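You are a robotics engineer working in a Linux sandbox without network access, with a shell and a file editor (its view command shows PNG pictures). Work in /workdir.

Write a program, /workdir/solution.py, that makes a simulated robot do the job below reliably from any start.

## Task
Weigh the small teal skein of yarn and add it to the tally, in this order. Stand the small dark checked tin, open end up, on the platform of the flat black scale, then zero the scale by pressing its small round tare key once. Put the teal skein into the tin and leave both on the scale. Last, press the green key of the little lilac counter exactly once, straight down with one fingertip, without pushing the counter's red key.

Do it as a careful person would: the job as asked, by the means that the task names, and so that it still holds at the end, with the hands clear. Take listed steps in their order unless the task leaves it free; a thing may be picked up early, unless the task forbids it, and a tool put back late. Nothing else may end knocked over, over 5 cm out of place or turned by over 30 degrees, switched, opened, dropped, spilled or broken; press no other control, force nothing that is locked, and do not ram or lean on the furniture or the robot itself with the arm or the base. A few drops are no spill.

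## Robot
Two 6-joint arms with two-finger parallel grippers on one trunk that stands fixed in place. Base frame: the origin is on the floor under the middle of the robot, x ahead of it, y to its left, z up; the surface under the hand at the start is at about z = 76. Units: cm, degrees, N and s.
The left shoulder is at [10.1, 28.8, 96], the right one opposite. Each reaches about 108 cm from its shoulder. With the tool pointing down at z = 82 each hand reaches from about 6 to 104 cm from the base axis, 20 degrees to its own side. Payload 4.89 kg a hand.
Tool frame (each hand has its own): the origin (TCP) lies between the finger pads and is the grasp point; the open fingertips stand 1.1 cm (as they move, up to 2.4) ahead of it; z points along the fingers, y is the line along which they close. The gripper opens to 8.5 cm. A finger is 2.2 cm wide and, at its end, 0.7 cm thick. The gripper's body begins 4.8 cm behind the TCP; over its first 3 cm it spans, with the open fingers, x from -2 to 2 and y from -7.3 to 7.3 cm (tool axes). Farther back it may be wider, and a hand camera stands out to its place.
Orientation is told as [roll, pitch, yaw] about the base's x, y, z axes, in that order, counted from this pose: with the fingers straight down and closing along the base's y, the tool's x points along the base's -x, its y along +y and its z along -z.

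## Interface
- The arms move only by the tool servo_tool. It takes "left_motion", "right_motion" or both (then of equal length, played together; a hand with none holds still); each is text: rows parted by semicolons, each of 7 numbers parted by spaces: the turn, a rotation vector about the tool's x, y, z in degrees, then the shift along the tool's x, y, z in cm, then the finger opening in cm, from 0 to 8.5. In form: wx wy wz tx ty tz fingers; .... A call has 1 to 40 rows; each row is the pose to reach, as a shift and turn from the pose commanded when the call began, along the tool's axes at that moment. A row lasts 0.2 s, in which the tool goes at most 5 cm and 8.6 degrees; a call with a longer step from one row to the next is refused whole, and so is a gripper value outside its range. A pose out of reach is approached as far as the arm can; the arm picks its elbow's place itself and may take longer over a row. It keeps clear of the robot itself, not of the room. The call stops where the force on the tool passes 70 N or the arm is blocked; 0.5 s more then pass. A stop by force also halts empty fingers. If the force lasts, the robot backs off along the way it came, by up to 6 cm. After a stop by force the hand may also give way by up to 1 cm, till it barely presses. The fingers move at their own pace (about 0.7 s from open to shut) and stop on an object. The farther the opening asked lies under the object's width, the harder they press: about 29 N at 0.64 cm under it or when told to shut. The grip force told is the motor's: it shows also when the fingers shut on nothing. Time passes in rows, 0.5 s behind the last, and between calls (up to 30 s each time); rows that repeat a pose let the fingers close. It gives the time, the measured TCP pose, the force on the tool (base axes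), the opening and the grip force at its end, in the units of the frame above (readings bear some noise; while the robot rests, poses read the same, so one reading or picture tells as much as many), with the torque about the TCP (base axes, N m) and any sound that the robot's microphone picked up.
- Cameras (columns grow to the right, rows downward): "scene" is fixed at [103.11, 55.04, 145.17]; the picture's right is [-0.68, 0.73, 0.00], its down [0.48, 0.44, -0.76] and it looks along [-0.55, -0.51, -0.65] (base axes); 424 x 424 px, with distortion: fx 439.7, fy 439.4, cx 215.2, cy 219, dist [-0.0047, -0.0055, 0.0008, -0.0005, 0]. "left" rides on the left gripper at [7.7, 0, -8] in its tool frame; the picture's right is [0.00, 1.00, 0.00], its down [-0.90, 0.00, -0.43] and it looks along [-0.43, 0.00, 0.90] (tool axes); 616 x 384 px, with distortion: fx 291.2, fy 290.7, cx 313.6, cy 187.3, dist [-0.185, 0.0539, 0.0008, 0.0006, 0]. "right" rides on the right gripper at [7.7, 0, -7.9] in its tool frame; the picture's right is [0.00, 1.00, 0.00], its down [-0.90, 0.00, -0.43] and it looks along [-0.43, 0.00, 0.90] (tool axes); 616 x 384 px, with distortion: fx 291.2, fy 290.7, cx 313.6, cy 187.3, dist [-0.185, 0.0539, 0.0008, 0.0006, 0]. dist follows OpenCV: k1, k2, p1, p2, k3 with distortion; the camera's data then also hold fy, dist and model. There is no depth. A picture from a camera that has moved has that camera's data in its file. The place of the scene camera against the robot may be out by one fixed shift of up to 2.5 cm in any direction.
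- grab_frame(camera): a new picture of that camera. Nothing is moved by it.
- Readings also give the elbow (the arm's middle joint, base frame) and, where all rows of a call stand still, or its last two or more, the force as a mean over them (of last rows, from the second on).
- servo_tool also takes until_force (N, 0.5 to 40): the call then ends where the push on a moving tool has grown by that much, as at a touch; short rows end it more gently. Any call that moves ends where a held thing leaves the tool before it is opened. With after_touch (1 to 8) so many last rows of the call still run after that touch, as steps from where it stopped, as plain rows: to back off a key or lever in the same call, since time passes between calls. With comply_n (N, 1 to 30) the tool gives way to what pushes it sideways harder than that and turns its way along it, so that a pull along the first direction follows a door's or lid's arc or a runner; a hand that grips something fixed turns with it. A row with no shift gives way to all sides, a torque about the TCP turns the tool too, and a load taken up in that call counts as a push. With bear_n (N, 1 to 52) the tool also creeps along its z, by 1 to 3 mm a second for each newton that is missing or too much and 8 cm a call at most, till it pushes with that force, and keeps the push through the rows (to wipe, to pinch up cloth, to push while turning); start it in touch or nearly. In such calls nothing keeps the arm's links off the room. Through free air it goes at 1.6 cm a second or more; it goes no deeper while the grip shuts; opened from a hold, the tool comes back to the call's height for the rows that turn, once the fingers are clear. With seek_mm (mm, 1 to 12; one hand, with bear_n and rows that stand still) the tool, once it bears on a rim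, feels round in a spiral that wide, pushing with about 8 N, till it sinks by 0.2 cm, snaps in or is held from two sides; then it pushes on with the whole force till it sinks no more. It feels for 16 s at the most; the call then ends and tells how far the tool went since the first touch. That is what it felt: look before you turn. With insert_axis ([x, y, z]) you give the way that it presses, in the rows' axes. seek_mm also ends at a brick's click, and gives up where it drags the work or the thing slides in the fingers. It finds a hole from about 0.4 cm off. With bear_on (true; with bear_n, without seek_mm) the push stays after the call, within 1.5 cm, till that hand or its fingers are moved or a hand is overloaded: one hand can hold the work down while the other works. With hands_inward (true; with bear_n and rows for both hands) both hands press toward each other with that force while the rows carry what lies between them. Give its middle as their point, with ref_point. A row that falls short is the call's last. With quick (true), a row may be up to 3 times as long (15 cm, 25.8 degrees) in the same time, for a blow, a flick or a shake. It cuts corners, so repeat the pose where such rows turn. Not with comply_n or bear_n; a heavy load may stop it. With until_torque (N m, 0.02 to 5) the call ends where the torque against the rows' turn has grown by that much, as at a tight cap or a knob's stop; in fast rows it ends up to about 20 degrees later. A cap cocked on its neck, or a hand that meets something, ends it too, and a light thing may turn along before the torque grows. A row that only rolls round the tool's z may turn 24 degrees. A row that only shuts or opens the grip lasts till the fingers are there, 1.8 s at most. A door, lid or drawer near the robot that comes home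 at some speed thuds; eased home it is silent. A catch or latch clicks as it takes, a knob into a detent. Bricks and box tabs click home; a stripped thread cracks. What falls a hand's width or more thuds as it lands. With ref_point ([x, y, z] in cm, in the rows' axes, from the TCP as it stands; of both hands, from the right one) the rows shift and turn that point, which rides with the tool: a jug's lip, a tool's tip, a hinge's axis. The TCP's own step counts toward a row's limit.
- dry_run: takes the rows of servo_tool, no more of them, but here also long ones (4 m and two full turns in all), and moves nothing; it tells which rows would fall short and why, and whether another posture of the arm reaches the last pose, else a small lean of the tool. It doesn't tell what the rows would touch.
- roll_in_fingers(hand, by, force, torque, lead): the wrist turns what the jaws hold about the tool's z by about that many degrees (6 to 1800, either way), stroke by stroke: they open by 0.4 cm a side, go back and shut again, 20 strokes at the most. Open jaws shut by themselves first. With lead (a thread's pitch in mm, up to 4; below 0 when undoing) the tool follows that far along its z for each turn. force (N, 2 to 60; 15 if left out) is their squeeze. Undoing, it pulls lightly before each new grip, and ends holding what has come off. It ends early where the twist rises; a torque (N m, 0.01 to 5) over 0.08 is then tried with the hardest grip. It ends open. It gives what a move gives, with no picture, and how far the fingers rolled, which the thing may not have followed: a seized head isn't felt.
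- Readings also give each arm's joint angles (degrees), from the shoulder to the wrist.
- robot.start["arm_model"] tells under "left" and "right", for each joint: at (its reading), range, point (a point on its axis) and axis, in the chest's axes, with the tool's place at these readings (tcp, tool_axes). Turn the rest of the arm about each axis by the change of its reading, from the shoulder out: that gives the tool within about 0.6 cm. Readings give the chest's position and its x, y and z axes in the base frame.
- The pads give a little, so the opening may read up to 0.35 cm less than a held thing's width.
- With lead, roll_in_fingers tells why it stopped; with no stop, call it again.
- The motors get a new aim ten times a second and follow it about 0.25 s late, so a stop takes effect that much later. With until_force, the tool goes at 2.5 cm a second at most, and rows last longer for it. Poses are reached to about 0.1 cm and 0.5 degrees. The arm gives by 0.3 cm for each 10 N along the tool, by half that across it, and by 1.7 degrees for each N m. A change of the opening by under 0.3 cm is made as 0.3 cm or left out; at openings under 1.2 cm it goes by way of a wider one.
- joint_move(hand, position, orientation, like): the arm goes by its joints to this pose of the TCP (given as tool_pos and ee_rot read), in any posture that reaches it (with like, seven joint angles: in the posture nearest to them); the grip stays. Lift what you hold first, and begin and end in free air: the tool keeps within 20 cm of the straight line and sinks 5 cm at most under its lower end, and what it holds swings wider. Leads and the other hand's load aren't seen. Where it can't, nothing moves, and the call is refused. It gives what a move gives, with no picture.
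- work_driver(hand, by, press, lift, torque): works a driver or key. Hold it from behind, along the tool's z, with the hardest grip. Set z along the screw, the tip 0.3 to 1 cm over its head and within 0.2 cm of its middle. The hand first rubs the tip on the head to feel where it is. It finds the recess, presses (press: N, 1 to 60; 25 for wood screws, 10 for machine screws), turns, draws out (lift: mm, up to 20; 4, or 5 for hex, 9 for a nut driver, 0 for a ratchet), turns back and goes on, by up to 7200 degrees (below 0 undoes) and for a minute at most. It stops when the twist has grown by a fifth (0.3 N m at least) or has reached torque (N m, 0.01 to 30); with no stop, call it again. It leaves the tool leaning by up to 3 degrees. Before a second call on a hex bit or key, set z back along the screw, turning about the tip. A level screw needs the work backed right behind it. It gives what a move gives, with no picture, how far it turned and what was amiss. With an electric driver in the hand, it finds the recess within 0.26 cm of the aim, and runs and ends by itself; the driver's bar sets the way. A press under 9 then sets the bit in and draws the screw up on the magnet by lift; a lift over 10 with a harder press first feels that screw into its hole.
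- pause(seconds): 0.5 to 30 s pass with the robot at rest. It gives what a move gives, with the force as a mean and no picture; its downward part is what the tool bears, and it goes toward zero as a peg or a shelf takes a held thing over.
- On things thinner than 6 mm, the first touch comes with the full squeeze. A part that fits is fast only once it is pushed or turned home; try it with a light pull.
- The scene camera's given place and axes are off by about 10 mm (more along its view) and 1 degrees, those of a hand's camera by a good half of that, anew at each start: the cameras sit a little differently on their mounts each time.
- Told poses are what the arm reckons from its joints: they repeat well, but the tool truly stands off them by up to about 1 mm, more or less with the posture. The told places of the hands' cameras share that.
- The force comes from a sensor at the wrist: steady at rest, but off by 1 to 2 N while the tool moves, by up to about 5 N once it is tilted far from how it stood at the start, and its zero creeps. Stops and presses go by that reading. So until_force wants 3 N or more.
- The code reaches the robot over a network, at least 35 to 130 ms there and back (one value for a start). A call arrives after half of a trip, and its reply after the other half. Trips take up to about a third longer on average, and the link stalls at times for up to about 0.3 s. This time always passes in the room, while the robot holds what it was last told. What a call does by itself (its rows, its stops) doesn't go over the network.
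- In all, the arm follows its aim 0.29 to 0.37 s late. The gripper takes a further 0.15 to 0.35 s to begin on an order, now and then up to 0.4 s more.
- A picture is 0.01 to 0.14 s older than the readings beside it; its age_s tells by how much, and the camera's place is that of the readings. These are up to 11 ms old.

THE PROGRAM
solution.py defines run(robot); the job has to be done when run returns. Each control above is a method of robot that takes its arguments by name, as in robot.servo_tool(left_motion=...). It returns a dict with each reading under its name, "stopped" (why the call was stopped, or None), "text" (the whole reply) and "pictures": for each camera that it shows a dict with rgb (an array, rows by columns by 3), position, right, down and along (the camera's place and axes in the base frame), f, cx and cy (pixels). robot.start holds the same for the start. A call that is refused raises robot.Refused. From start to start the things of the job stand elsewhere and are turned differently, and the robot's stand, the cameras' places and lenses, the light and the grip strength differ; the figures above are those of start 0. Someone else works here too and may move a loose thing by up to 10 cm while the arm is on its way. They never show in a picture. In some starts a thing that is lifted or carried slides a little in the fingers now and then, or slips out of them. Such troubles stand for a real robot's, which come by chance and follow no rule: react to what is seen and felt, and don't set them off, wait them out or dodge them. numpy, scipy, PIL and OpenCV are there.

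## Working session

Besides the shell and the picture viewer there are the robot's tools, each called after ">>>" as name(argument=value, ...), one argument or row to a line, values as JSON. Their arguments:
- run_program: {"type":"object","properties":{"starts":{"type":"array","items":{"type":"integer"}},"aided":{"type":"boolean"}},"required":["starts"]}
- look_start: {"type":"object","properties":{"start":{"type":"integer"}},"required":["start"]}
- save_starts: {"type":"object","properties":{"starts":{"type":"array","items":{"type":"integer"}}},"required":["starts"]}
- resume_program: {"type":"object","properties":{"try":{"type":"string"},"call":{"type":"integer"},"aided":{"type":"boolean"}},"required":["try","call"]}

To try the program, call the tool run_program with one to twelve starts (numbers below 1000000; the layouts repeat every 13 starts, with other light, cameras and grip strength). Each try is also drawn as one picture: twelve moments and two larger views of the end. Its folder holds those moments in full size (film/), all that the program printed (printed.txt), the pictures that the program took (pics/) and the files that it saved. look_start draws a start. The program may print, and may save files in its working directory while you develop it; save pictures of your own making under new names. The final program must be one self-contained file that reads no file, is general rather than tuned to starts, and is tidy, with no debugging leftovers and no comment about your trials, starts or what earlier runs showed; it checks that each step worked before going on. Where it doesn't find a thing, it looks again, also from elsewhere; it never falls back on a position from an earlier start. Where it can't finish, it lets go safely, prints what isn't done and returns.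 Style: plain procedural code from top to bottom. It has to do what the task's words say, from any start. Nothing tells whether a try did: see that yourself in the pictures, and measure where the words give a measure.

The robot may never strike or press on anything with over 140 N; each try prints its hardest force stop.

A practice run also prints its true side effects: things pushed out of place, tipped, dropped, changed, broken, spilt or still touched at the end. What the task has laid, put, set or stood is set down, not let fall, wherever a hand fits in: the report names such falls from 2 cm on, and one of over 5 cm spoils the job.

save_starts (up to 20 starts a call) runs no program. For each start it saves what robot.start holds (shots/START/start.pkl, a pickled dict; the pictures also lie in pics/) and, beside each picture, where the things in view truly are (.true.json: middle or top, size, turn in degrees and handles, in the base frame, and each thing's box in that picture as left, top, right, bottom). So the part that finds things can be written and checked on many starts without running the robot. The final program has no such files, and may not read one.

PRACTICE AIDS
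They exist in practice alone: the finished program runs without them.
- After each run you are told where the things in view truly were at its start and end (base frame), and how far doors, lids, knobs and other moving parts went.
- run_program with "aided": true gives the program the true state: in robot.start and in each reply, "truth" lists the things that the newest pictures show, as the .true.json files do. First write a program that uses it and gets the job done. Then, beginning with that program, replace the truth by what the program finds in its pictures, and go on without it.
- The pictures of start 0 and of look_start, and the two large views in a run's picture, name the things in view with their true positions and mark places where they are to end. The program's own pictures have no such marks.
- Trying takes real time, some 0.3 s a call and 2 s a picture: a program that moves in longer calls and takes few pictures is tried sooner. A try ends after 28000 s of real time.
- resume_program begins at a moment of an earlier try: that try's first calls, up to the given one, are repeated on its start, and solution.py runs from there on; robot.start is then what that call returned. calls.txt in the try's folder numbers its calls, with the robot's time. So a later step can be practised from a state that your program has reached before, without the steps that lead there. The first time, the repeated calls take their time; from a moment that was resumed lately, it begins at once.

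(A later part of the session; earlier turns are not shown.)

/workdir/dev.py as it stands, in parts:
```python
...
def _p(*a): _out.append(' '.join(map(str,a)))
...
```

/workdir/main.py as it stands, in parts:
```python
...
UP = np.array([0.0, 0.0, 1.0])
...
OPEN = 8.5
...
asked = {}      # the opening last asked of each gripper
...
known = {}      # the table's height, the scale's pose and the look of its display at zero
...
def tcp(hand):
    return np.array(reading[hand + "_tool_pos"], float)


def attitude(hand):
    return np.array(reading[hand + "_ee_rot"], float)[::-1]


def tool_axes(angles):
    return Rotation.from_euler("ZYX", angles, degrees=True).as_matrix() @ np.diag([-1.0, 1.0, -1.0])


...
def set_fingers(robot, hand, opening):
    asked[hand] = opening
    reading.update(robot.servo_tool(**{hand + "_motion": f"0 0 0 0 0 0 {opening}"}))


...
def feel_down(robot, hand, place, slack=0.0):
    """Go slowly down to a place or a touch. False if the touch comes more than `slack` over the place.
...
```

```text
truly, at the start (base frame, cm): pin tin middle [49.7, 19.0, 78.2], turned 153.0 degrees; yarn scale pan top [71.8, -4.7, 77.8], turned -90.0 degrees; yarn scale tare button middle [61.4, -10.2, 77.9], slid to -0.0 (shut 0.0, open 0.2); mini skein middle [74.4, 8.6, 77.6], turned 28.0 degrees; pin tin top [49.7, 19.0, 76.4], turned 153.0 degrees; count key middle [67.2, 29.1, 78.6], slid to -0.0 (shut 0.0, open 0.3); zero key middle [67.2, 25.3, 78.6], slid to -0.0 (shut 0.0, open 0.3); knitting mill crank middle [58.0, 40.8, 93.7], turned to 0.0 degrees (shut 0.0, open 360.0); needle ring middle [58.0, 57.0, 100.0], turned to 0.0 degrees (shut 0.0, open 360.0); yarn ball middle [52.0, 35.0, 79.9], turned -145.0 degrees; yarn scale middle [70.0, -4.7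, 76.9], turned -90.0 degrees; winder core middle [50.5, -30.5, 79.2], turned to 0.0 degrees (shut 0.0, open 360.0); row counter middle [68.3, 27.3, 77.1], turned -90.0 degrees; crochet hook middle [70.3, 15.3, 76.5], turned -80.0 degrees; ball winder crank middle [44.4, -41.0, 83.2], turned to 0.0 degrees (shut 0.0, open 360.0); back shaft knob middle [86.8, 58.0, 90.6], slid to -0.0 (shut 0.0, open 3.5)
truly, at the end (base frame, cm): pin tin middle [71.8, -4.7, 80.0], turned 153.0 degrees; yarn scale pan top [71.8, -4.7, 77.8], turned -90.0 degrees; yarn scale tare button middle [61.4, -10.2, 77.9], slid to -0.0 (shut 0.0, open 0.2); mini skein middle [71.8, -4.4, 81.6], turned -80.0 degrees; pin tin top [71.8, -4.7, 78.2], turned 153.0 degrees; count key middle [67.2, 29.1, 78.6], slid to -0.0 (shut 0.0, open 0.3); zero key middle [67.2, 25.3, 78.6], slid to -0.0 (shut 0.0, open 0.3); knitting mill crank middle [58.0, 40.8, 93.7], turned to 0.0 degrees (shut 0.0, open 360.0); row counter middle [68.3, 27.3, 77.1], turned -90.0 degrees; yarn ball middle [52.0, 35.0, 79.9], turned -145.0 degrees; crochet hook middle [70.3, 15.3, 76.5], turned -80.0 degrees; ball winder crank middle [44.4, -41.0, 83.2], turned to 0.0 degrees (shut 0.0, open 360.0); back shaft knob middle [86.8, 58.0, 90.6], slid to -0.0 (shut 0.0, open 3.5); front shaft knob middle [90.2, 56.6, 90.6], slid to -0.0 (shut 0.0, open 3.5); winder core middle [50.5, -30.5, 79.2], turned to 0.0 degrees (shut 0.0, open 360.0); yarn scale middle [70.0, -4.7, 76.9], turned -90.0 degrees
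truly, parts that move: yarn scale tare button slides from 0 (shut) to 2 (open) mm: -0 at the start, -0 to 2 on the way, -0 at the end; count key slides from 0 (shut) to 3 (open) mm: -0 at the start, -0 to 3 on the way, -0 at the end; zero key slides from 0 (shut) to 3 (open) mm: -0 at the start, -0 to -0 on the way, -0 at the end; knitting mill crank turns from 0 (shut) to 360 (open) degrees: 0 at the start, 0 to 0 on the way, 0 at the end; needle ring turns from 0 (shut) to 360 (open) degrees: 0 at the start, 0 to 0 on the way, 0 at the end; winder core turns from 0 (shut) to 360 (open) degrees: 0 at the start, 0 to 0 on the way, 0 at the end; ball winder crank turns from 0 (shut) to 360 (open) degrees: 0 at the start, 0 to 0 on the way, 0 at the end; back shaft knob slides from 0 (shut) to 35 (open) mm: -0 at the start, -0 to -0 on the way, -0 at the end
Done: the skein is weighed in the tin and counted.

start 112: the program ran to its end; ended at 297 s after 239 calls; force stops 0; side effects: none; picture: runs/009_start112/film.png
truly, at the start (base frame, cm): pin tin middle [47.1, 7.7, 78.2], turned 172.0 degrees; yarn scale pan top [71.8, -16.7, 77.8], turned -90.0 degrees; yarn scale tare button middle [61.4, -22.2, 77.9], slid to -0.0 (shut 0.0, open 0.2); mini skein middle [46.2, -8.0, 77.6], turned 156.0 degrees; pin tin top [47.1, 7.7, 76.4], turned 172.0 degrees; count key middle [67.2, 17.1, 78.6], slid to -0.0 (shut 0.0, open 0.3); zero key middle [67.2, 13.3, 78.6], slid to -0.0 (shut 0.0, open 0.3); knitting mill crank middle [58.0, 35.9, 93.7], turned to 0.0 degrees (shut 0.0, open 360.0); winder core middle [50.5, -35.5, 79.2], turned to 0.0 degrees (shut 0.0, open 360.0); needle ring middle [58.0, 52.0, 100.0], turned to 0.0 degrees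 (shut 0.0, open 360.0); ball winder crank middle [44.4, -46.0, 83.2], turned to 0.0 degrees (shut 0.0, open 360.0); yarn ball middle [52.0, 30.0, 79.9], turned -145.0 degrees; row counter middle [68.2, 15.3, 77.1], turned -90.0 degrees; yarn scale middle [70.0, -16.7, 76.9], turned -90.0 degrees; crochet hook middle [70.3, 3.4, 76.5], turned -80.0 degrees; back shaft knob middle [86.8, 46.0, 90.6], slid to -0.0 (shut 0.0, open 3.5)
truly, at the end (base frame, cm): pin tin middle [71.8, -16.6, 80.0], turned 173.0 degrees; yarn scale pan top [71.8, -16.7, 77.8], turned -90.0 degrees; yarn scale tare button middle [61.4, -22.2, 77.9], slid to -0.0 (shut 0.0, open 0.2); mini skein middle [71.9, -16.9, 81.6], turned -76.0 degrees; pin tin top [71.8, -16.6, 78.2], turned 173.0 degrees; count key middle [67.2, 17.1, 78.6], slid to -0.0 (shut 0.0, open 0.3); zero key middle [67.2, 13.3, 78.6], slid to -0.0 (shut 0.0, open 0.3); row counter middle [68.2, 15.3, 77.1], turned -90.0 degrees; crochet hook middle [70.3, 3.4, 76.5], turned -80.0 degrees; yarn ball middle [52.0, 30.0, 79.9], turned -145.0 degrees; ball winder crank middle [44.4, -46.0, 83.2], turned to 0.0 degrees (shut 0.0, open 360.0); back shaft knob middle [86.8, 46.0, 90.6], slid to -0.0 (shut 0.0, open 3.5); winder core middle [50.5, -35.5, 79.2], turned to 0.0 degrees (shut 0.0, open 360.0); front shaft knob middle [90.2, 44.6, 90.6], slid to -0.0 (shut 0.0, open 3.5); yarn scale middle [70.0, -16.7, 76.9], turned -90.0 degrees; loom beater middle [97.0, 45.3, 92.4], turned to 0.0 degrees (shut 0.0, open 32.0)
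truly, parts that move: yarn scale tare button slides from 0 (shut) to 2 (open) mm: -0 at the start, -0 to 2 on the way, -0 at the end; count key slides from 0 (shut) to 3 (open) mm: -0 at the start, -0 to 3 on the way, -0 at the end; zero key slides from 0 (shut) to 3 (open) mm: -0 at the start, -0 to -0 on the way, -0 at the end; knitting mill crank turns from 0 (shut) to 360 (open) degrees: 0 at the start, 0 to 0 on the way, 0 at the end; winder core turns from 0 (shut) to 360 (open) degrees: 0 at the start, 0 to 0 on the way, 0 at the end; needle ring turns from 0 (shut) to 360 (open) degrees: 0 at the start, 0 to 0 on the way, 0 at the end; ball winder crank turns from 0 (shut) to 360 (open) degrees: 0 at the start, 0 to 0 on the way, 0 at the end; back shaft knob slides from 0 (shut) to 35 (open) mm: -0 at the start, -0 to -0 on the way, -0 at the end
Done: the skein is weighed in the tin and counted.
```

```bash
cd /workdir && cat > ev.py <<'E'
import sys,re,glob,json
for d in sys.argv[1:]:
    out=[];ev=[]
    for l in open(d+'/trace.txt'):
        l=l.rstrip()
        m=re.match(r"  mv (\w+) (\w+) (\[.*?\]) (\[.*?\]) F (\[.*?\]) w (\S+) (\S+)",l)
        if m:
            p,F=json.loads(m.group(3)),json.loads(m.group(5))
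            if 'HEARD' in l: out.append(l.split('HEARD ')[1][:12]+f'({F[2]})')
            if 'STOP' in l and 'as much as was asked' in l: out.append(f'touch z{p[2]} w{m.group(6)}')
            elif 'STOP' in l or max(map(abs,F))>9: ev.append(l[:200])
        elif re.match(r'(find_\w+|fit_mount) #\d+ None',l) or re.match(r'pick_\w+ #\d+ (False|None)',l) or l.startswith('NOTE'): ev.append(l[:200])
        elif l.startswith('same_fig'): out.append(l.split()[1])
    print('==',d[5:],'|'.join(out)); [print('   ',e) for e in ev]
E
python ev.py runs/009_*
```

```text
== 009_start101 touch z80.37 w7.45|0.263|click(5.5)|0.998|touch z83.94 w2.48|0.214|click(4.1)|0.634
      mv carry right [50.69, 9.09, 82.87] [0.1, 0.1, 14.7] F [0.2, -0.1, -0.5] w 6.89 0.2 t 83.3 STOP stopped in row 3 (right hand): the held thing left the tool; the commanded pose is now the measured on
== 009_start102 touch z80.38 w7.39|0.259|click(7.6)|0.996|touch z84.04 w2.39|0.21|click(4.2)|0.645
== 009_start103 touch z80.42 w7.28|0.26|click(4.0)|0.991|touch z84.19 w2.45|0.229|click(4.2)|0.636
    pick_skein #33 False
== 009_start104 touch z80.47 w7.6|0.249|click(5.0)|0.998|touch z84.08 w2.32|0.222|click(5.2)|0.589
== 009_start105 touch z80.47 w7.49|0.244|click(4.4)|0.992|touch z84.0 w2.36|0.206|click(3.7)|0.629
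      mv push_key right [56.44, -15.59, 80.21] [0.0, -0.2, 0.7] F [-2.4, -0.9, 10.4] w 0.0 17.2 t 118.7
== 009_start106 touch z80.45 w7.51|0.247|click(6.1)|0.996|touch z84.02 w2.35|0.199|click(4.6)|0.695
== 009_start107 touch z80.42 w7.4|0.238|click(4.3)|0.998|touch z84.02 w2.32|0.212|click(4.1)|0.643
      mv push_key right [56.39, -11.32, 80.24] [-0.1, -0.1, 0.2] F [-2.2, -1.3, 9.3] w 0.0 31.4 t 122.7
== 009_start108 touch z80.45 w7.56|0.233|click(6.0)|0.999|touch z84.05 w2.4|0.188|click(3.7)|0.627
== 009_start109 touch z80.43 w7.57|0.258|click(5.7)|0.993|touch z83.93 w2.4|0.228|click(3.9)|0.621
== 009_start110 touch z80.41 w7.57|0.255|click(4.3)|0.996|touch z84.01 w2.24|0.224|click(2.8)|0.611
    pick_tin #17 False
      mv push_key right [61.42, -11.47, 80.18] [0.0, 0.0, 0.6] F [-2.7, -0.8, 9.1] w 0.0 30.7 t 126.1
== 009_start111 touch z80.46 w7.6|0.249|click(4.8)|0.988|touch z84.22 w2.48|0.216|click(3.3)|0.636
== 009_start112 touch z80.43 w7.28|0.266|click(4.7)|0.998|touch z83.96 w2.32|0.218|click(3.7)|0.622
    pick_skein #33 False
```

```bash
cd /workdir && cat > drop.py <<'E'

# ======== staged landings
_TINS={(54,21):0,(51,17):1,(54,27):2,(44,18):3,(62,22):4,(61,22):4,(48,15):5,(49,15):5,(52,14):6,(50,19):7,(47,8):8,(57,8):9,(57,9):9,(51,9):10,(47,22):11,(48,14):12}
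_S={}
_run2=run
def run(robot):
    c=[t for t in robot.start['truth'] if t['name']=='pin tin' and 'centre' in t][0]['centre']
    _S['k']=_SCEN.get(_TINS[(round(c[0]),round(c[1]))]); print('scenario',_S['k'])
    _run2(robot)
_SCEN={0:('tin',(-3,10.0)),1:('tin',(-3,11.6)),2:('frac',.6),3:('frac',.85),4:('rim',0.),5:('stand',),6:('lay',(0,5.7),0),8:('lay',(-5.7,0),90),9:('rim',1.3),10:('tin',(-9,7.)),11:('lay',(0,10.3),0),12:('frac',.75)}
_carry=carry
def carry(robot,hand,poses):
    k=_S.get('k'); P=known['scale']['platform']
    if not k or (k[0]=='tin')!=(asked[hand]>5): return _carry(robot,hand,poses)
    _S['k']=None; z0=tcp(hand)[2]; a0=attitude(hand)
    _carry(robot,hand,poses[:1])
    def lay(xy,yaw,dz):
        a=(yaw,a0[1],0); ax=tool_axes(a); off=-1.4*tool_axes((yaw,0,0))[:,0]-1.3*ax[:,2]/-ax[2,2]
        p=np.r_[xy+off[:2],tcp(hand)[2]]; _carry(robot,hand,[(p,a)]); feel_down(robot,hand,np.r_[p[:2],z0+dz],.3)
    if k[0]=='tin': _carry(robot,hand,[(np.r_[P[:2]+k[1],tcp(hand)[2]],None)])
    if k[0]=='frac': _carry(robot,hand,[(tcp(hand)+k[1]*(poses[1][0]-tcp(hand)),a0+k[1]*(np.array(poses[1][1])-a0))])
    if k[0]=='rim': lay(P[:2]+[k[1],0],0,6.3)
    if k[0]=='lay': lay(P[:2]+k[1],k[2],2.0)
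    if k[0]=='stand':
        p=np.r_[54,14,poses[1][0][2]]; _carry(robot,hand,[(p,poses[1][1])]); feel_down(robot,hand,p-9*UP,2)
    set_fingers(robot,hand,OPEN if k[0]=='tin' else 3.8)
    _p('NOTE dropped',k)
    return False
E
cat main.py dev.py drop.py > solution.py
```

```text
(no output)
```

>>> run_program(
  starts=[0,1,2,3,4,5,6,8,9,11],
  aided=true,
)

```text
start 0: the program ran to its end; ended at 320 s after 261 calls; force stops 0; side effects: none; picture: runs/010_start0/film.png
truly, at the start (base frame, cm): pin tin middle [53.9, 21.1, 78.2], turned 11.0 degrees; yarn scale pan top [76.8, -3.9, 77.8], turned -90.0 degrees; yarn scale tare button middle [66.4, -9.4, 77.9], slid to -0.0 (shut 0.0, open 0.2); mini skein middle [54.3, 8.7, 77.6], turned -13.0 degrees; pin tin top [53.9, 21.1, 76.4], turned 11.0 degrees; count key middle [72.2, 29.9, 78.6], slid to -0.0 (shut 0.0, open 0.3); zero key middle [72.2, 26.1, 78.6], slid to -0.0 (shut 0.0, open 0.3); knitting mill crank middle [63.0, 45.8, 93.7], turned to 0.0 degrees (shut 0.0, open 360.0); needle ring middle [63.0, 62.0, 100.0], turned to 0.0 degrees (shut 0.0, open 360.0); yarn guide middle [48.7, 59.2, 96.4], slid to -0.0 (shut 0.0, open 1.2); yarn ball middle [57.0, 40.0, 79.9], turned -145.0 degrees; winder core middle [55.5, -25.5, 79.2], turned to 0.0 degrees (shut 0.0, open 360.0); ball winder crank middle [49.4, -36.0, 83.2], turned to 0.0 degrees (shut 0.0, open 360.0); row counter middle [73.3, 28.1, 77.1], turned -90.0 degrees; yarn scale middle [75.0, -3.9, 76.9], turned -90.0 degrees; back shaft knob middle [91.8, 58.8, 90.6], slid to -0.0 (shut 0.0, open 3.5)
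truly, at the end (base frame, cm): pin tin middle [76.2, -4.7, 80.0], turned 8.0 degrees; yarn scale pan top [76.8, -3.9, 77.8], turned -90.0 degrees; yarn scale tare button middle [66.4, -9.4, 77.9], slid to -0.0 (shut 0.0, open 0.2); mini skein middle [76.2, -4.7, 81.6], turned 36.0 degrees; pin tin top [76.2, -4.7, 78.2], turned 8.0 degrees; count key middle [72.2, 29.9, 78.6], slid to -0.0 (shut 0.0, open 0.3); zero key middle [72.2, 26.1, 78.6], slid to -0.0 (shut 0.0, open 0.3); knitting mill crank middle [63.0, 45.8, 93.7], turned to 0.0 degrees (shut 0.0, open 360.0); row counter middle [73.2, 28.1, 77.1], turned -90.0 degrees; yarn ball middle [57.0, 40.0, 79.9], turned -145.0 degrees; crochet hook middle [75.3, 16.1, 76.5], turned -80.0 degrees; ball winder crank middle [49.4, -36.0, 83.2], turned to 0.0 degrees (shut 0.0, open 360.0); back shaft knob middle [91.8, 58.8, 90.6], slid to -0.0 (shut 0.0, open 3.5); front shaft knob middle [95.2, 57.4, 90.6], slid to -0.0 (shut 0.0, open 3.5); winder core middle [55.5, -25.5, 79.2], turned to 0.0 degrees (shut 0.0, open 360.0); yarn scale middle [75.0, -3.9, 76.9], turned -90.0 degrees
truly, parts that move: yarn scale tare button slides from 0 (shut) to 2 (open) mm: -0 at the start, -0 to 2 on the way, -0 at the end; count key slides from 0 (shut) to 3 (open) mm: -0 at the start, -0 to 3 on the way, -0 at the end; zero key slides from 0 (shut) to 3 (open) mm: -0 at the start, -0 to -0 on the way, -0 at the end; knitting mill crank turns from 0 (shut) to 360 (open) degrees: 0 at the start, 0 to 0 on the way, 0 at the end; needle ring turns from 0 (shut) to 360 (open) degrees: 0 at the start, 0 to 0 on the way, 0 at the end; yarn guide slides from 0 (shut) to 12 (open) mm: -0 at the start, -0 to -0 on the way, -0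 at the end; winder core turns from 0 (shut) to 360 (open) degrees: 0 at the start, 0 to 0 on the way, 0 at the end; ball winder crank turns from 0 (shut) to 360 (open) degrees: 0 at the start, 0 to 0 on the way, 0 at the end
scenario ('tin', (-3, 10.0))
Done: the skein is weighed in the tin and counted.

start 1: the program ran to its end; ended at 311 s after 260 calls; force stops 0; side effects: none; picture: runs/010_start1/film.png
truly, at the start (base frame, cm): pin tin middle [50.8, 16.8, 78.2], turned -122.0 degrees; yarn scale pan top [66.8, -10.1, 77.8], turned -90.0 degrees; yarn scale tare button middle [56.4, -15.6, 77.9], slid to -0.0 (shut 0.0, open 0.2); mini skein middle [41.4, 2.2, 77.6], turned -176.0 degrees; pin tin top [50.8, 16.8, 76.4], turned -122.0 degrees; count key middle [62.2, 23.7, 78.6], slid to -0.0 (shut 0.0, open 0.3); zero key middle [62.2, 19.9, 78.6], slid to -0.0 (shut 0.0, open 0.3); knitting mill crank middle [53.0, 40.8, 93.7], turned to 0.0 degrees (shut 0.0, open 360.0); back shaft knob middle [81.8, 52.6, 90.6], slid to -0.0 (shut 0.0, open 3.5); front shaft knob middle [85.2, 51.2, 90.6], slid to -0.0 (shut 0.0, open 3.5); row counter middle [63.3, 21.9, 77.1], turned -90.0 degrees; yarn ball middle [47.0, 35.0, 79.9], turned -145.0 degrees; loom beater middle [92.0, 51.9, 92.4], turned to 0.0 degrees (shut 0.0, open 32.0); table loom middle [92.5, 51.9, 91.0], turned 90.0 degrees; crochet hook middle [65.3, 9.9, 76.5], turned -80.0 degrees; yarn scale middle [65.0, -10.1, 76.9], turned -90.0 degrees
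truly, at the end (base frame, cm): pin tin middle [66.1, -11.0, 80.0], turned -113.0 degrees; yarn scale pan top [66.8, -10.1, 77.8], turned -90.0 degrees; yarn scale tare button middle [56.4, -15.6, 77.9], slid to -0.0 (shut 0.0, open 0.2); mini skein middle [66.1, -10.6, 81.6], turned -80.0 degrees; pin tin top [66.1, -11.0, 78.2], turned -113.0 degrees; count key middle [62.2, 23.7, 78.6], slid to -0.0 (shut 0.0, open 0.3); zero key middle [62.2, 19.9, 78.6], slid to -0.0 (shut 0.0, open 0.3); knitting mill crank middle [53.0, 40.8, 93.7], turned to 0.0 degrees (shut 0.0, open 360.0); row counter middle [63.3, 21.9, 77.1], turned -90.0 degrees; crochet hook middle [65.3, 9.9, 76.5], turned -80.0 degrees; yarn ball middle [47.0, 35.0, 79.9], turned -145.0 degrees; ball winder crank middle [39.4, -41.0, 83.2], turned to 0.0 degrees (shut 0.0, open 360.0); needle ring middle [53.0, 57.0, 100.0], turned to 0.0 degrees (shut 0.0, open 360.0); back shaft knob middle [81.8, 52.6, 90.6], slid to -0.0 (shut 0.0, open 3.5); winder core middle [45.5, -30.5, 79.2], turned to 0.0 degrees (shut 0.0, open 360.0); front shaft knob middle [85.2, 51.2, 90.6], slid to -0.0 (shut 0.0, open 3.5)
truly, parts that move: yarn scale tare button slides from 0 (shut) to 2 (open) mm: -0 at the start, -0 to 2 on the way, -0 at the end; count key slides from 0 (shut) to 3 (open) mm: -0 at the start, -0 to 3 on the way, -0 at the end; zero key slides from 0 (shut) to 3 (open) mm: -0 at the start, -0 to -0 on the way, -0 at the end; knitting mill crank turns from 0 (shut) to 360 (open) degrees: 0 at the start, 0 to 0 on the way, 0 at the end; back shaft knob slides from 0 (shut) to 35 (open) mm: -0 at the start, -0 to -0 on the way, -0 at the end; front shaft knob slides from 0 (shut) to 35 (open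) mm: -0 at the start, -0 to -0 on the way, -0 at the end; loom beater turns from 0 (shut) to 32 (open) degrees: 0 at the start, 0 to 0 on the way, 0 at the end; winder core turns from 0 (shut) to 360 (open) degrees: 0 at the start, 0 to 0 on the way, 0 at the end
scenario ('tin', (-3, 11.6))
Done: the skein is weighed in the tin and counted.

start 2: the program ran to its end; ended at 308 s after 247 calls; force stops 0; side effects: none; picture: runs/010_start2/film.png
truly, at the start (base frame, cm): pin tin middle [54.3, 27.0, 78.2], turned -87.0 degrees; yarn scale pan top [71.8, -1.1, 77.8], turned -90.0 degrees; yarn scale tare button middle [61.4, -6.6, 77.9], slid to -0.0 (shut 0.0, open 0.2); mini skein middle [46.1, 1.3, 77.6], turned 55.0 degrees; pin tin top [54.3, 27.0, 76.4], turned -87.0 degrees; count key middle [67.2, 32.7, 78.6], slid to -0.0 (shut 0.0, open 0.3); zero key middle [67.2, 28.9, 78.6], slid to -0.0 (shut 0.0, open 0.3); knitting mill crank middle [58.0, 45.8, 93.7], turned to 0.0 degrees (shut 0.0, open 360.0); needle ring middle [58.0, 62.0, 100.0], turned to 0.0 degrees (shut 0.0, open 360.0); yarn scale middle [70.0, -1.1, 76.9], turned -90.0 degrees; winder core middle [50.5, -25.5, 79.2], turned to 0.0 degrees (shut 0.0, open 360.0); yarn ball middle [52.0, 40.0, 79.9], turned -145.0 degrees; back shaft knob middle [86.8, 61.6, 90.6], slid to -0.0 (shut 0.0, open 3.5); carder crank middle [95.0, -17.9, 87.0], turned to 0.0 degrees (shut 0.0, open 360.0); front shaft knob middle [90.2, 60.2, 90.6], slid to -0.0 (shut 0.0, open 3.5); row counter middle [68.3, 30.9, 77.1], turned -90.0 degrees
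truly, at the end (base frame, cm): pin tin middle [71.7, -1.1, 80.0], turned -87.0 degrees; yarn scale pan top [71.8, -1.1, 77.8], turned -90.0 degrees; yarn scale tare button middle [61.4, -6.6, 77.9], slid to -0.0 (shut 0.0, open 0.2); mini skein middle [71.8, -1.1, 81.6], turned 89.0 degrees; pin tin top [71.7, -1.1, 78.2], turned -87.0 degrees; count key middle [67.2, 32.7, 78.6], slid to -0.0 (shut 0.0, open 0.3); zero key middle [67.2, 28.9, 78.6], slid to -0.0 (shut 0.0, open 0.3); knitting mill crank middle [58.0, 45.8, 93.7], turned to 0.0 degrees (shut 0.0, open 360.0); row counter middle [68.3, 30.9, 77.1], turned -90.0 degrees; yarn ball middle [52.0, 40.0, 79.9], turned -145.0 degrees; crochet hook middle [70.3, 18.9, 76.5], turned -80.0 degrees; needle ring middle [58.0, 62.0, 100.0], turned to 0.0 degrees (shut 0.0, open 360.0); ball winder crank middle [44.4, -36.0, 83.2], turned to 0.0 degrees (shut 0.0, open 360.0); back shaft knob middle [86.8, 61.6, 90.6], slid to -0.0 (shut 0.0, open 3.5); front shaft knob middle [90.2, 60.2, 90.6], slid to -0.0 (shut 0.0, open 3.5); winder core middle [50.5, -25.5, 79.2], turned to 0.0 degrees (shut 0.0, open 360.0)
truly, parts that move: yarn scale tare button slides from 0 (shut) to 2 (open) mm: -0 at the start, -0 to 2 on the way, -0 at the end; count key slides from 0 (shut) to 3 (open) mm: -0 at the start, -0 to 3 on the way, -0 at the end; zero key slides from 0 (shut) to 3 (open) mm: -0 at the start, -0 to -0 on the way, -0 at the end; knitting mill crank turns from 0 (shut) to 360 (open) degrees: 0 at the start, 0 to 0 on the way, 0 at the end; needle ring turns from 0 (shut) to 360 (open) degrees: 0 at the start, 0 to 0 on the way, 0 at the end; winder core turns from 0 (shut) to 360 (open) degrees: 0 at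 the start, 0 to 0 on the way, 0 at the end; back shaft knob slides from 0 (shut) to 35 (open) mm: -0 at the start, -0 to -0 on the way, -0 at the end; carder crank turns from 0 (shut) to 360 (open) degrees: 0 at the start, 0 to 0 on the way, 0 at the end
scenario ('frac', 0.6)
Done: the skein is weighed in the tin and counted.

start 3: the program ran to its end; ended at 299 s after 248 calls; force stops 0; side effects: none; picture: runs/010_start3/film.png
truly, at the start (base frame, cm): pin tin middle [44.3, 17.7, 78.2], turned -73.0 degrees; yarn scale pan top [66.8, -5.9, 77.8], turned -90.0 degrees; yarn scale tare button middle [56.4, -11.4, 77.9], slid to -0.0 (shut 0.0, open 0.2); mini skein middle [42.9, 4.6, 77.6], turned 8.0 degrees; pin tin top [44.3, 17.7, 76.4], turned -73.0 degrees; count key middle [62.2, 27.9, 78.6], slid to -0.0 (shut 0.0, open 0.3); zero key middle [62.2, 24.1, 78.6], slid to -0.0 (shut 0.0, open 0.3); knitting mill crank middle [53.0, 40.8, 93.7], turned to 0.0 degrees (shut 0.0, open 360.0); needle ring middle [53.0, 57.0, 100.0], turned to 0.0 degrees (shut 0.0, open 360.0); yarn scale middle [65.0, -5.9, 76.9], turned -90.0 degrees; winder core middle [45.5, -30.5, 79.2], turned to 0.0 degrees (shut 0.0, open 360.0); carder crank middle [90.0, -22.9, 87.0], turned to 0.0 degrees (shut 0.0, open 360.0); yarn ball middle [47.0, 35.0, 79.9], turned -145.0 degrees; row counter middle [63.3, 26.1, 77.1], turned -90.0 degrees; ball winder crank middle [39.4, -41.0, 83.2], turned to 0.0 degrees (shut 0.0, open 360.0); back shaft knob middle [81.8, 56.8, 90.6], slid to -0.0 (shut 0.0, open 3.5)
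truly, at the end (base frame, cm): pin tin middle [66.8, -5.9, 80.0], turned -73.0 degrees; yarn scale pan top [66.8, -5.9, 77.8], turned -90.0 degrees; yarn scale tare button middle [56.4, -11.4, 77.9], slid to -0.0 (shut 0.0, open 0.2); mini skein middle [66.8, -5.8, 81.6], turned 62.0 degrees; pin tin top [66.8, -5.9, 78.2], turned -73.0 degrees; count key middle [62.2, 27.9, 78.6], slid to -0.0 (shut 0.0, open 0.3); zero key middle [62.2, 24.1, 78.6], slid to -0.0 (shut 0.0, open 0.3); knitting mill crank middle [53.0, 40.8, 93.7], turned to 0.0 degrees (shut 0.0, open 360.0); row counter middle [63.3, 26.1, 77.1], turned -90.0 degrees; yarn ball middle [47.0, 35.0, 79.9], turned -145.0 degrees; crochet hook middle [65.3, 14.1, 76.5], turned -80.0 degrees; ball winder crank middle [39.4, -41.0, 83.2], turned to 0.0 degrees (shut 0.0, open 360.0); back shaft knob middle [81.8, 56.8, 90.6], slid to -0.0 (shut 0.0, open 3.5); winder core middle [45.5, -30.5, 79.2], turned to 0.0 degrees (shut 0.0, open 360.0); front shaft knob middle [85.2, 55.4, 90.6], slid to -0.0 (shut 0.0, open 3.5); yarn scale middle [65.0, -5.9, 76.9], turned -90.0 degrees
truly, parts that move: yarn scale tare button slides from 0 (shut) to 2 (open) mm: -0 at the start, -0 to 2 on the way, -0 at the end; count key slides from 0 (shut) to 3 (open) mm: -0 at the start, -0 to 3 on the way, -0 at the end; zero key slides from 0 (shut) to 3 (open) mm: -0 at the start, -0 to -0 on the way, -0 at the end; knitting mill crank turns from 0 (shut) to 360 (open) degrees: 0 at the start, 0 to 0 on the way, 0 at the end; needle ring turns from 0 (shut) to 360 (open) degrees: 0 at the start, 0 to 0 on the way, 0 at the end; winder core turns from 0 (shut) to 360 (open) degrees: 0 at the start, 0 to 0 on the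 way, 0 at the end; carder crank turns from 0 (shut) to 360 (open) degrees: 0 at the start, 0 to 0 on the way, 0 at the end; ball winder crank turns from 0 (shut) to 360 (open) degrees: 0 at the start, 0 to 0 on the way, 0 at the end
scenario ('frac', 0.85)
Done: the skein is weighed in the tin and counted.

start 4: the program ran to its end; ended at 176 s after 141 calls; force stops 0; side effects: none; picture: runs/010_start4/film.png
truly, at the start (base frame, cm): pin tin middle [61.5, 21.9, 78.2], turned 80.0 degrees; yarn scale pan top [76.8, 0.1, 77.8], turned -90.0 degrees; yarn scale tare button middle [66.4, -5.4, 77.9], slid to -0.0 (shut 0.0, open 0.2); mini skein middle [51.2, 14.4, 77.6], turned -122.0 degrees; pin tin top [61.5, 21.9, 76.4], turned 80.0 degrees; count key middle [72.2, 33.9, 78.6], slid to -0.0 (shut 0.0, open 0.3); zero key middle [72.2, 30.1, 78.6], slid to -0.0 (shut 0.0, open 0.3); knitting mill crank middle [63.0, 45.8, 93.7], turned to 0.0 degrees (shut 0.0, open 360.0); needle ring middle [63.0, 62.0, 100.0], turned to 0.0 degrees (shut 0.0, open 360.0); yarn ball middle [57.0, 40.0, 79.9], turned -145.0 degrees; row counter middle [73.3, 32.1, 77.1], turned -90.0 degrees; winder core middle [55.5, -25.5, 79.2], turned to 0.0 degrees (shut 0.0, open 360.0); yarn scale middle [75.0, 0.1, 76.9], turned -90.0 degrees; crochet hook middle [75.3, 20.1, 76.5], turned -80.0 degrees; ball winder crank middle [49.4, -36.0, 83.2], turned to 0.0 degrees (shut 0.0, open 360.0); back shaft knob middle [91.8, 62.8, 90.6], slid to -0.0 (shut 0.0, open 3.5)
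truly, at the end (base frame, cm): pin tin middle [77.4, -0.4, 80.0], turned 82.0 degrees; yarn scale pan top [76.8, 0.1, 77.8], turned -90.0 degrees; yarn scale tare button middle [66.4, -5.4, 77.9], slid to -0.0 (shut 0.0, open 0.2); mini skein middle [69.6, 3.4, 79.4], turned -162.0 degrees; pin tin top [77.4, -0.4, 78.2], turned 82.0 degrees; count key middle [72.2, 33.9, 78.6], slid to -0.0 (shut 0.0, open 0.3); zero key middle [72.2, 30.1, 78.6], slid to -0.0 (shut 0.0, open 0.3); yarn scale middle [75.0, 0.1, 76.9], turned -90.0 degrees; crochet hook middle [75.3, 20.1, 76.5], turned -80.0 degrees; knitting mill crank middle [63.0, 45.8, 93.7], turned to 0.0 degrees (shut 0.0, open 360.0); row counter middle [73.3, 32.1, 77.1], turned -90.0 degrees; needle ring middle [63.0, 62.0, 100.0], turned to 0.0 degrees (shut 0.0, open 360.0); winder core middle [55.5, -25.5, 79.2], turned to 0.0 degrees (shut 0.0, open 360.0); carder crank middle [100.0, -17.9, 87.0], turned to 0.0 degrees (shut 0.0, open 360.0); yarn ball middle [57.0, 40.0, 79.9], turned -145.0 degrees
truly, parts that move: yarn scale tare button slides from 0 (shut) to 2 (open) mm: -0 at the start, -0 to 2 on the way, -0 at the end; count key slides from 0 (shut) to 3 (open) mm: -0 at the start, -0 to -0 on the way, -0 at the end; zero key slides from 0 (shut) to 3 (open) mm: -0 at the start, -0 to -0 on the way, -0 at the end; knitting mill crank turns from 0 (shut) to 360 (open) degrees: 0 at the start, 0 to 0 on the way, 0 at the end; needle ring turns from 0 (shut) to 360 (open) degrees: 0 at the start, 0 to 0 on the way, 0 at the end; winder core turns from 0 (shut) to 360 (open) degrees: 0 at the start, 0 to 0 on the way, 0 at the end; ball winder crank turns from 0 (shut) to 360 (open) degrees: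 0 at the start, 0 to 0 on the way, 0 at the end; back shaft knob slides from 0 (shut) to 35 (open) mm: -0 at the start, -0 to -0 on the way, -0 at the end
scenario ('rim', 0.0)
Stopped: row 1 steps farther than a row can; nothing moved. Not done: put the skein into the tin; press the green key.

start 5: the program ran to its end; ended at 315 s after 261 calls; force stops 0; side effects: none; picture: runs/010_start5/film.png
truly, at the start (base frame, cm): pin tin middle [48.5, 14.8, 78.2], turned -54.0 degrees; yarn scale pan top [71.8, -11.7, 77.8], turned -90.0 degrees; yarn scale tare button middle [61.4, -17.2, 77.9], slid to -0.0 (shut 0.0, open 0.2); mini skein middle [65.8, 1.1, 77.6], turned -167.0 degrees; pin tin top [48.5, 14.8, 76.4], turned -54.0 degrees; count key middle [67.2, 22.1, 78.6], slid to -0.0 (shut 0.0, open 0.3); zero key middle [67.2, 18.3, 78.6], slid to -0.0 (shut 0.0, open 0.3); knitting mill crank middle [58.0, 40.8, 93.7], turned to 0.0 degrees (shut 0.0, open 360.0); needle ring middle [58.0, 57.0, 100.0], turned to 0.0 degrees (shut 0.0, open 360.0); yarn ball middle [52.0, 35.0, 79.9], turned -145.0 degrees; row counter middle [68.3, 20.3, 77.1], turned -90.0 degrees; winder core middle [50.5, -30.5, 79.2], turned to 0.0 degrees (shut 0.0, open 360.0); ball winder crank middle [44.4, -41.0, 83.2], turned to 0.0 degrees (shut 0.0, open 360.0); crochet hook middle [70.3, 8.3, 76.5], turned -80.0 degrees; yarn scale middle [70.0, -11.7, 76.9], turned -90.0 degrees; back shaft knob middle [86.8, 51.0, 90.6], slid to -0.0 (shut 0.0, open 3.5)
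truly, at the end (base frame, cm): pin tin middle [71.9, -11.6, 80.0], turned -58.0 degrees; yarn scale pan top [71.8, -11.7, 77.8], turned -90.0 degrees; yarn scale tare button middle [61.4, -17.2, 77.9], slid to -0.0 (shut 0.0, open 0.2); mini skein middle [71.8, -11.5, 81.6], turned -39.0 degrees; pin tin top [71.9, -11.6, 78.2], turned -58.0 degrees; count key middle [67.2, 22.1, 78.6], slid to -0.0 (shut 0.0, open 0.3); zero key middle [67.2, 18.3, 78.6], slid to -0.0 (shut 0.0, open 0.3); knitting mill crank middle [58.0, 40.8, 93.7], turned to 0.0 degrees (shut 0.0, open 360.0); row counter middle [68.3, 20.3, 77.1], turned -90.0 degrees; crochet hook middle [70.3, 8.3, 76.5], turned -80.0 degrees; yarn ball middle [52.0, 35.0, 79.9], turned -145.0 degrees; ball winder crank middle [44.4, -41.0, 83.2], turned to 0.0 degrees (shut 0.0, open 360.0); needle ring middle [58.0, 57.0, 100.0], turned to 0.0 degrees (shut 0.0, open 360.0); back shaft knob middle [86.8, 51.0, 90.6], slid to -0.0 (shut 0.0, open 3.5); front shaft knob middle [90.2, 49.6, 90.6], slid to -0.0 (shut 0.0, open 3.5); winder core middle [50.5, -30.5, 79.2], turned to 0.0 degrees (shut 0.0, open 360.0)
truly, parts that move: yarn scale tare button slides from 0 (shut) to 2 (open) mm: -0 at the start, -0 to 2 on the way, -0 at the end; count key slides from 0 (shut) to 3 (open) mm: -0 at the start, -0 to 2.6 on the way, -0 at the end; zero key slides from 0 (shut) to 3 (open) mm: -0 at the start, -0 to -0 on the way, -0 at the end; knitting mill crank turns from 0 (shut) to 360 (open) degrees: 0 at the start, 0 to 0 on the way, 0 at the end; needle ring turns from 0 (shut) to 360 (open) degrees: 0 at the start, 0 to 0 on the way, 0 at the end; winder core turns from 0 (shut) to 360 (open) degrees: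 0 at the start, 0 to 0 on the way, 0 at the end; ball winder crank turns from 0 (shut) to 360 (open) degrees: 0 at the start, 0 to 0 on the way, 0 at the end; back shaft knob slides from 0 (shut) to 35 (open) mm: -0 at the start, -0 to -0 on the way, -0 at the end
scenario ('stand',)
Done: the skein is weighed in the tin and counted.

start 6: the program ran to its end; ended at 356 s after 276 calls; force stops 0; side effects: none; picture: runs/010_start6/film.png
truly, at the start (base frame, cm): pin tin middle [51.7, 13.7, 78.2], turned -33.0 degrees; yarn scale pan top [71.8, -6.0, 77.8], turned -90.0 degrees; yarn scale tare button middle [61.4, -11.5, 77.9], slid to -0.0 (shut 0.0, open 0.2); mini skein middle [50.0, -6.5, 77.6], turned 161.0 degrees; pin tin top [51.7, 13.7, 76.4], turned -33.0 degrees; count key middle [67.2, 27.8, 78.6], slid to -0.0 (shut 0.0, open 0.3); zero key middle [67.2, 24.0, 78.6], slid to -0.0 (shut 0.0, open 0.3); knitting mill crank middle [58.0, 40.8, 93.7], turned to 0.0 degrees (shut 0.0, open 360.0); winder core middle [50.5, -30.5, 79.2], turned to 0.0 degrees (shut 0.0, open 360.0); yarn ball middle [52.0, 35.0, 79.9], turned -145.0 degrees; needle ring middle [58.0, 57.0, 100.0], turned to 0.0 degrees (shut 0.0, open 360.0); carder crank middle [95.0, -22.9, 87.0], turned to 0.0 degrees (shut 0.0, open 360.0); ball winder crank middle [44.4, -41.0, 83.2], turned to 0.0 degrees (shut 0.0, open 360.0); row counter middle [68.3, 26.0, 77.1], turned -90.0 degrees; yarn scale middle [70.0, -6.0, 76.9], turned -90.0 degrees; crochet hook middle [70.3, 14.0, 76.5], turned -80.0 degrees
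truly, at the end (base frame, cm): pin tin middle [71.6, -7.5, 80.0], turned -44.0 degrees; yarn scale pan top [71.8, -6.0, 77.8], turned -90.0 degrees; yarn scale tare button middle [61.4, -11.5, 77.9], slid to -0.0 (shut 0.0, open 0.2); mini skein middle [71.7, -7.0, 81.6], turned 71.0 degrees; pin tin top [71.6, -7.5, 78.2], turned -44.0 degrees; count key middle [67.2, 27.8, 78.6], slid to -0.0 (shut 0.0, open 0.3); zero key middle [67.2, 24.0, 78.6], slid to -0.0 (shut 0.0, open 0.3); knitting mill crank middle [58.0, 40.8, 93.7], turned to 0.0 degrees (shut 0.0, open 360.0); row counter middle [68.2, 26.0, 77.1], turned -90.0 degrees; yarn ball middle [52.0, 35.0, 79.9], turned -145.0 degrees; crochet hook middle [70.3, 14.0, 76.5], turned -80.0 degrees; ball winder crank middle [44.4, -41.0, 83.2], turned to 0.0 degrees (shut 0.0, open 360.0); back shaft knob middle [86.8, 56.7, 90.6], slid to -0.0 (shut 0.0, open 3.5); front shaft knob middle [90.2, 55.3, 90.6], slid to -0.0 (shut 0.0, open 3.5); winder core middle [50.5, -30.5, 79.2], turned to 0.0 degrees (shut 0.0, open 360.0); yarn scale middle [70.0, -6.0, 76.9], turned -90.0 degrees
truly, parts that move: yarn scale tare button slides from 0 (shut) to 2 (open) mm: -0 at the start, -0 to 2 on the way, -0 at the end; count key slides from 0 (shut) to 3 (open) mm: -0 at the start, -0 to 3 on the way, -0 at the end; zero key slides from 0 (shut) to 3 (open) mm: -0 at the start, -0 to -0 on the way, -0 at the end; knitting mill crank turns from 0 (shut) to 360 (open) degrees: 0 at the start, 0 to 0 on the way, 0 at the end; winder core turns from 0 (shut) to 360 (open) degrees: 0 at the start, 0 to 0 on the way, 0 at the end; needle ring turns from 0 (shut) to 360 (open) degrees: 0 at the start, 0 to 0 on the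 way, 0 at the end; carder crank turns from 0 (shut) to 360 (open) degrees: 0 at the start, 0 to 0 on the way, 0 at the end; ball winder crank turns from 0 (shut) to 360 (open) degrees: 0 at the start, 0 to 0 on the way, 0 at the end
scenario ('lay', (0, 5.7), 0)
Done: the skein is weighed in the tin and counted.

start 8: the program ran to its end; ended at 352 s after 270 calls; force stops 0; side effects: none; picture: runs/010_start8/film.png
truly, at the start (base frame, cm): pin tin middle [47.1, 7.7, 78.2], turned 172.0 degrees; yarn scale pan top [71.8, -16.7, 77.8], turned -90.0 degrees; yarn scale tare button middle [61.4, -22.2, 77.9], slid to -0.0 (shut 0.0, open 0.2); mini skein middle [46.2, -8.0, 77.6], turned 156.0 degrees; pin tin top [47.1, 7.7, 76.4], turned 172.0 degrees; count key middle [67.2, 17.1, 78.6], slid to -0.0 (shut 0.0, open 0.3); zero key middle [67.2, 13.3, 78.6], slid to -0.0 (shut 0.0, open 0.3); knitting mill crank middle [58.0, 35.8, 93.7], turned to 0.0 degrees (shut 0.0, open 360.0); winder core middle [50.5, -35.5, 79.2], turned to 0.0 degrees (shut 0.0, open 360.0); ball winder crank middle [44.4, -46.0, 83.2], turned to 0.0 degrees (shut 0.0, open 360.0); yarn ball middle [52.0, 30.0, 79.9], turned -145.0 degrees; needle ring middle [58.0, 52.0, 100.0], turned to 0.0 degrees (shut 0.0, open 360.0); row counter middle [68.3, 15.3, 77.1], turned -90.0 degrees; yarn scale middle [70.0, -16.7, 76.9], turned -90.0 degrees; crochet hook middle [70.3, 3.3, 76.5], turned -80.0 degrees; carder crank middle [95.0, -27.9, 87.0], turned to 0.0 degrees (shut 0.0, open 360.0)
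truly, at the end (base frame, cm): pin tin middle [73.6, -17.1, 80.0], turned 173.0 degrees; yarn scale pan top [71.8, -16.7, 77.8], turned -90.0 degrees; yarn scale tare button middle [61.4, -22.2, 77.9], slid to -0.0 (shut 0.0, open 0.2); mini skein middle [73.6, -17.5, 81.6], turned 90.0 degrees; pin tin top [73.6, -17.1, 78.2], turned 173.0 degrees; count key middle [67.3, 17.1, 78.6], slid to -0.0 (shut 0.0, open 0.3); zero key middle [67.3, 13.3, 78.6], slid to -0.0 (shut 0.0, open 0.3); row counter middle [68.3, 15.3, 77.1], turned -90.0 degrees; crochet hook middle [70.3, 3.3, 76.5], turned -80.0 degrees; yarn ball middle [52.0, 30.0, 79.9], turned -145.0 degrees; ball winder crank middle [44.4, -46.0, 83.2], turned to 0.0 degrees (shut 0.0, open 360.0); back shaft knob middle [86.8, 46.0, 90.6], slid to -0.0 (shut 0.0, open 3.5); winder core middle [50.5, -35.5, 79.2], turned to 0.0 degrees (shut 0.0, open 360.0); front shaft knob middle [90.2, 44.6, 90.6], slid to -0.0 (shut 0.0, open 3.5); yarn scale middle [70.0, -16.7, 76.9], turned -90.0 degrees; table loom middle [97.5, 45.3, 91.0], turned 90.0 degrees
truly, parts that move: yarn scale tare button slides from 0 (shut) to 2 (open) mm: -0 at the start, -0 to 2 on the way, -0 at the end; count key slides from 0 (shut) to 3 (open) mm: -0 at the start, -0 to 3 on the way, -0 at the end; zero key slides from 0 (shut) to 3 (open) mm: -0 at the start, -0 to -0 on the way, -0 at the end; knitting mill crank turns from 0 (shut) to 360 (open) degrees: 0 at the start, 0 to 0 on the way, 0 at the end; winder core turns from 0 (shut) to 360 (open) degrees: 0 at the start, 0 to 0 on the way, 0 at the end; ball winder crank turns from 0 (shut) to 360 (open) degrees: 0 at the start, 0 to 0 on the way, 0 at the end; needle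 ring turns from 0 (shut) to 360 (open) degrees: 0 at the start, 0 to 0 on the way, 0 at the end; carder crank turns from 0 (shut) to 360 (open) degrees: 0 at the start, 0 to 0 on the way, 0 at the end
scenario ('lay', (-5.7, 0), 90)
Done: the skein is weighed in the tin and counted.

start 9: the program ran to its end; ended at 263 s after 218 calls; force stops 0; side effects: none; picture: runs/010_start9/film.png
truly, at the start (base frame, cm): pin tin middle [56.7, 8.5, 78.2], turned 70.0 degrees; yarn scale pan top [71.8, -11.6, 77.8], turned -90.0 degrees; yarn scale tare button middle [61.4, -17.1, 77.9], slid to -0.0 (shut 0.0, open 0.2); mini skein middle [47.6, -6.9, 77.6], turned 88.0 degrees; pin tin top [56.7, 8.5, 76.4], turned 70.0 degrees; count key middle [67.2, 22.2, 78.6], slid to -0.0 (shut 0.0, open 0.3); zero key middle [67.2, 18.4, 78.6], slid to -0.0 (shut 0.0, open 0.3); knitting mill crank middle [58.0, 35.8, 93.7], turned to 0.0 degrees (shut 0.0, open 360.0); needle ring middle [58.0, 52.0, 100.0], turned to 0.0 degrees (shut 0.0, open 360.0); yarn ball middle [52.0, 30.0, 79.9], turned -145.0 degrees; winder core middle [50.5, -35.5, 79.2], turned to 0.0 degrees (shut 0.0, open 360.0); yarn scale middle [70.0, -11.6, 76.9], turned -90.0 degrees; row counter middle [68.3, 20.4, 77.1], turned -90.0 degrees; ball winder crank middle [44.4, -46.0, 83.2], turned to 0.0 degrees (shut 0.0, open 360.0); back shaft knob middle [86.8, 51.1, 90.6], slid to -0.0 (shut 0.0, open 3.5); crochet hook middle [70.3, 8.4, 76.5], turned -80.0 degrees
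truly, at the end (base frame, cm): pin tin middle [71.7, -11.7, 80.0], turned 74.0 degrees; yarn scale pan top [71.8, -11.6, 77.8], turned -90.0 degrees; yarn scale tare button middle [61.4, -17.1, 77.9], slid to -0.0 (shut 0.0, open 0.2); mini skein middle [70.5, -11.4, 81.6], turned 169.0 degrees; pin tin top [71.7, -11.7, 78.2], turned 74.0 degrees; count key middle [67.2, 22.2, 78.6], slid to -0.0 (shut 0.0, open 0.3); zero key middle [67.2, 18.4, 78.6], slid to -0.0 (shut 0.0, open 0.3); knitting mill crank middle [58.0, 35.8, 93.7], turned to 0.0 degrees (shut 0.0, open 360.0); row counter middle [68.2, 20.4, 77.1], turned -90.0 degrees; yarn ball middle [52.0, 30.0, 79.9], turned -145.0 degrees; crochet hook middle [70.3, 8.4, 76.5], turned -80.0 degrees; ball winder crank middle [44.4, -46.0, 83.2], turned to 0.0 degrees (shut 0.0, open 360.0); back shaft knob middle [86.8, 51.1, 90.6], slid to -0.0 (shut 0.0, open 3.5); winder core middle [50.5, -35.5, 79.2], turned to 0.0 degrees (shut 0.0, open 360.0); front shaft knob middle [90.2, 49.7, 90.6], slid to -0.0 (shut 0.0, open 3.5); yarn scale middle [70.0, -11.6, 76.9], turned -90.0 degrees
truly, parts that move: yarn scale tare button slides from 0 (shut) to 2 (open) mm: -0 at the start, -0 to 2 on the way, -0 at the end; count key slides from 0 (shut) to 3 (open) mm: -0 at the start, -0 to 3 on the way, -0 at the end; zero key slides from 0 (shut) to 3 (open) mm: -0 at the start, -0 to -0 on the way, -0 at the end; knitting mill crank turns from 0 (shut) to 360 (open) degrees: 0 at the start, 0 to 0 on the way, 0 at the end; needle ring turns from 0 (shut) to 360 (open) degrees: 0 at the start, 0 to 0 on the way, 0 at the end; winder core turns from 0 (shut) to 360 (open) degrees: 0 at the start, 0 to 0 on the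 way, 0 at the end; ball winder crank turns from 0 (shut) to 360 (open) degrees: 0 at the start, 0 to 0 on the way, 0 at the end; back shaft knob slides from 0 (shut) to 35 (open) mm: -0 at the start, -0 to -0 on the way, -0 at the end
scenario ('rim', 1.3)
Done: the skein is weighed in the tin and counted.

start 11: the program ran to its end; ended at 314 s after 267 calls; force stops 0; side effects: none; picture: runs/010_start11/film.png
truly, at the start (base frame, cm): pin tin middle [47.1, 22.2, 78.2], turned -158.0 degrees; yarn scale pan top [71.8, -1.5, 77.8], turned -90.0 degrees; yarn scale tare button middle [61.4, -7.0, 77.9], slid to -0.0 (shut 0.0, open 0.2); mini skein middle [48.7, 9.3, 77.6], turned -171.0 degrees; pin tin top [47.1, 22.2, 76.4], turned -158.0 degrees; count key middle [67.2, 32.3, 78.6], slid to -0.0 (shut 0.0, open 0.3); zero key middle [67.2, 28.5, 78.6], slid to -0.0 (shut 0.0, open 0.3); knitting mill crank middle [58.0, 45.8, 93.7], turned to 0.0 degrees (shut 0.0, open 360.0); needle ring middle [58.0, 62.0, 100.0], turned to 0.0 degrees (shut 0.0, open 360.0); yarn guide middle [43.7, 59.2, 96.4], slid to -0.0 (shut 0.0, open 1.2); yarn ball middle [52.0, 40.0, 79.9], turned -145.0 degrees; row counter middle [68.3, 30.5, 77.1], turned -90.0 degrees; yarn scale middle [70.0, -1.5, 76.9], turned -90.0 degrees; winder core middle [50.5, -25.5, 79.2], turned to 0.0 degrees (shut 0.0, open 360.0); back shaft knob middle [86.8, 61.2, 90.6], slid to -0.0 (shut 0.0, open 3.5); front shaft knob middle [90.2, 59.8, 90.6], slid to -0.0 (shut 0.0, open 3.5)
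truly, at the end (base frame, cm): pin tin middle [71.8, -1.5, 80.0], turned -161.0 degrees; yarn scale pan top [71.8, -1.5, 77.8], turned -90.0 degrees; yarn scale tare button middle [61.4, -7.0, 77.9], slid to -0.0 (shut 0.0, open 0.2); mini skein middle [71.7, -1.9, 81.6], turned 49.0 degrees; pin tin top [71.8, -1.5, 78.2], turned -161.0 degrees; count key middle [67.2, 32.3, 78.6], slid to -0.0 (shut 0.0, open 0.3); zero key middle [67.2, 28.5, 78.6], slid to -0.0 (shut 0.0, open 0.3); knitting mill crank middle [58.0, 45.8, 93.7], turned to 0.0 degrees (shut 0.0, open 360.0); row counter middle [68.2, 30.5, 77.1], turned -90.0 degrees; yarn ball middle [52.0, 40.0, 79.9], turned -145.0 degrees; crochet hook middle [70.3, 18.5, 76.5], turned -80.0 degrees; needle ring middle [58.0, 62.0, 100.0], turned to 0.0 degrees (shut 0.0, open 360.0); ball winder crank middle [44.4, -36.0, 83.2], turned to 0.0 degrees (shut 0.0, open 360.0); yarn guide middle [43.7, 59.2, 96.4], slid to -0.0 (shut 0.0, open 1.2); back shaft knob middle [86.8, 61.2, 90.6], slid to -0.0 (shut 0.0, open 3.5); front shaft knob middle [90.2, 59.8, 90.6], slid to -0.0 (shut 0.0, open 3.5)
truly, parts that move: yarn scale tare button slides from 0 (shut) to 2 (open) mm: -0 at the start, -0 to 2 on the way, -0 at the end; count key slides from 0 (shut) to 3 (open) mm: -0 at the start, -0 to 3 on the way, -0 at the end; zero key slides from 0 (shut) to 3 (open) mm: -0 at the start, -0 to -0 on the way, -0 at the end; knitting mill crank turns from 0 (shut) to 360 (open) degrees: 0 at the start, 0 to 0 on the way, 0 at the end; needle ring turns from 0 (shut) to 360 (open) degrees: 0 at the start, 0 to 0 on the way, 0 at the end; yarn guide slides from 0 (shut) to 12 (open) mm: -0 at the start, -0 to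 -0 on the way, -0 at the end; winder core turns from 0 (shut) to 360 (open) degrees: 0 at the start, 0 to 0 on the way, 0 at the end; back shaft knob slides from 0 (shut) to 35 (open) mm: -0 at the start, -0 to -0 on the way, -0 at the end
scenario ('lay', (0, 10.3), 0)
Done: the skein is weighed in the tin and counted.
```

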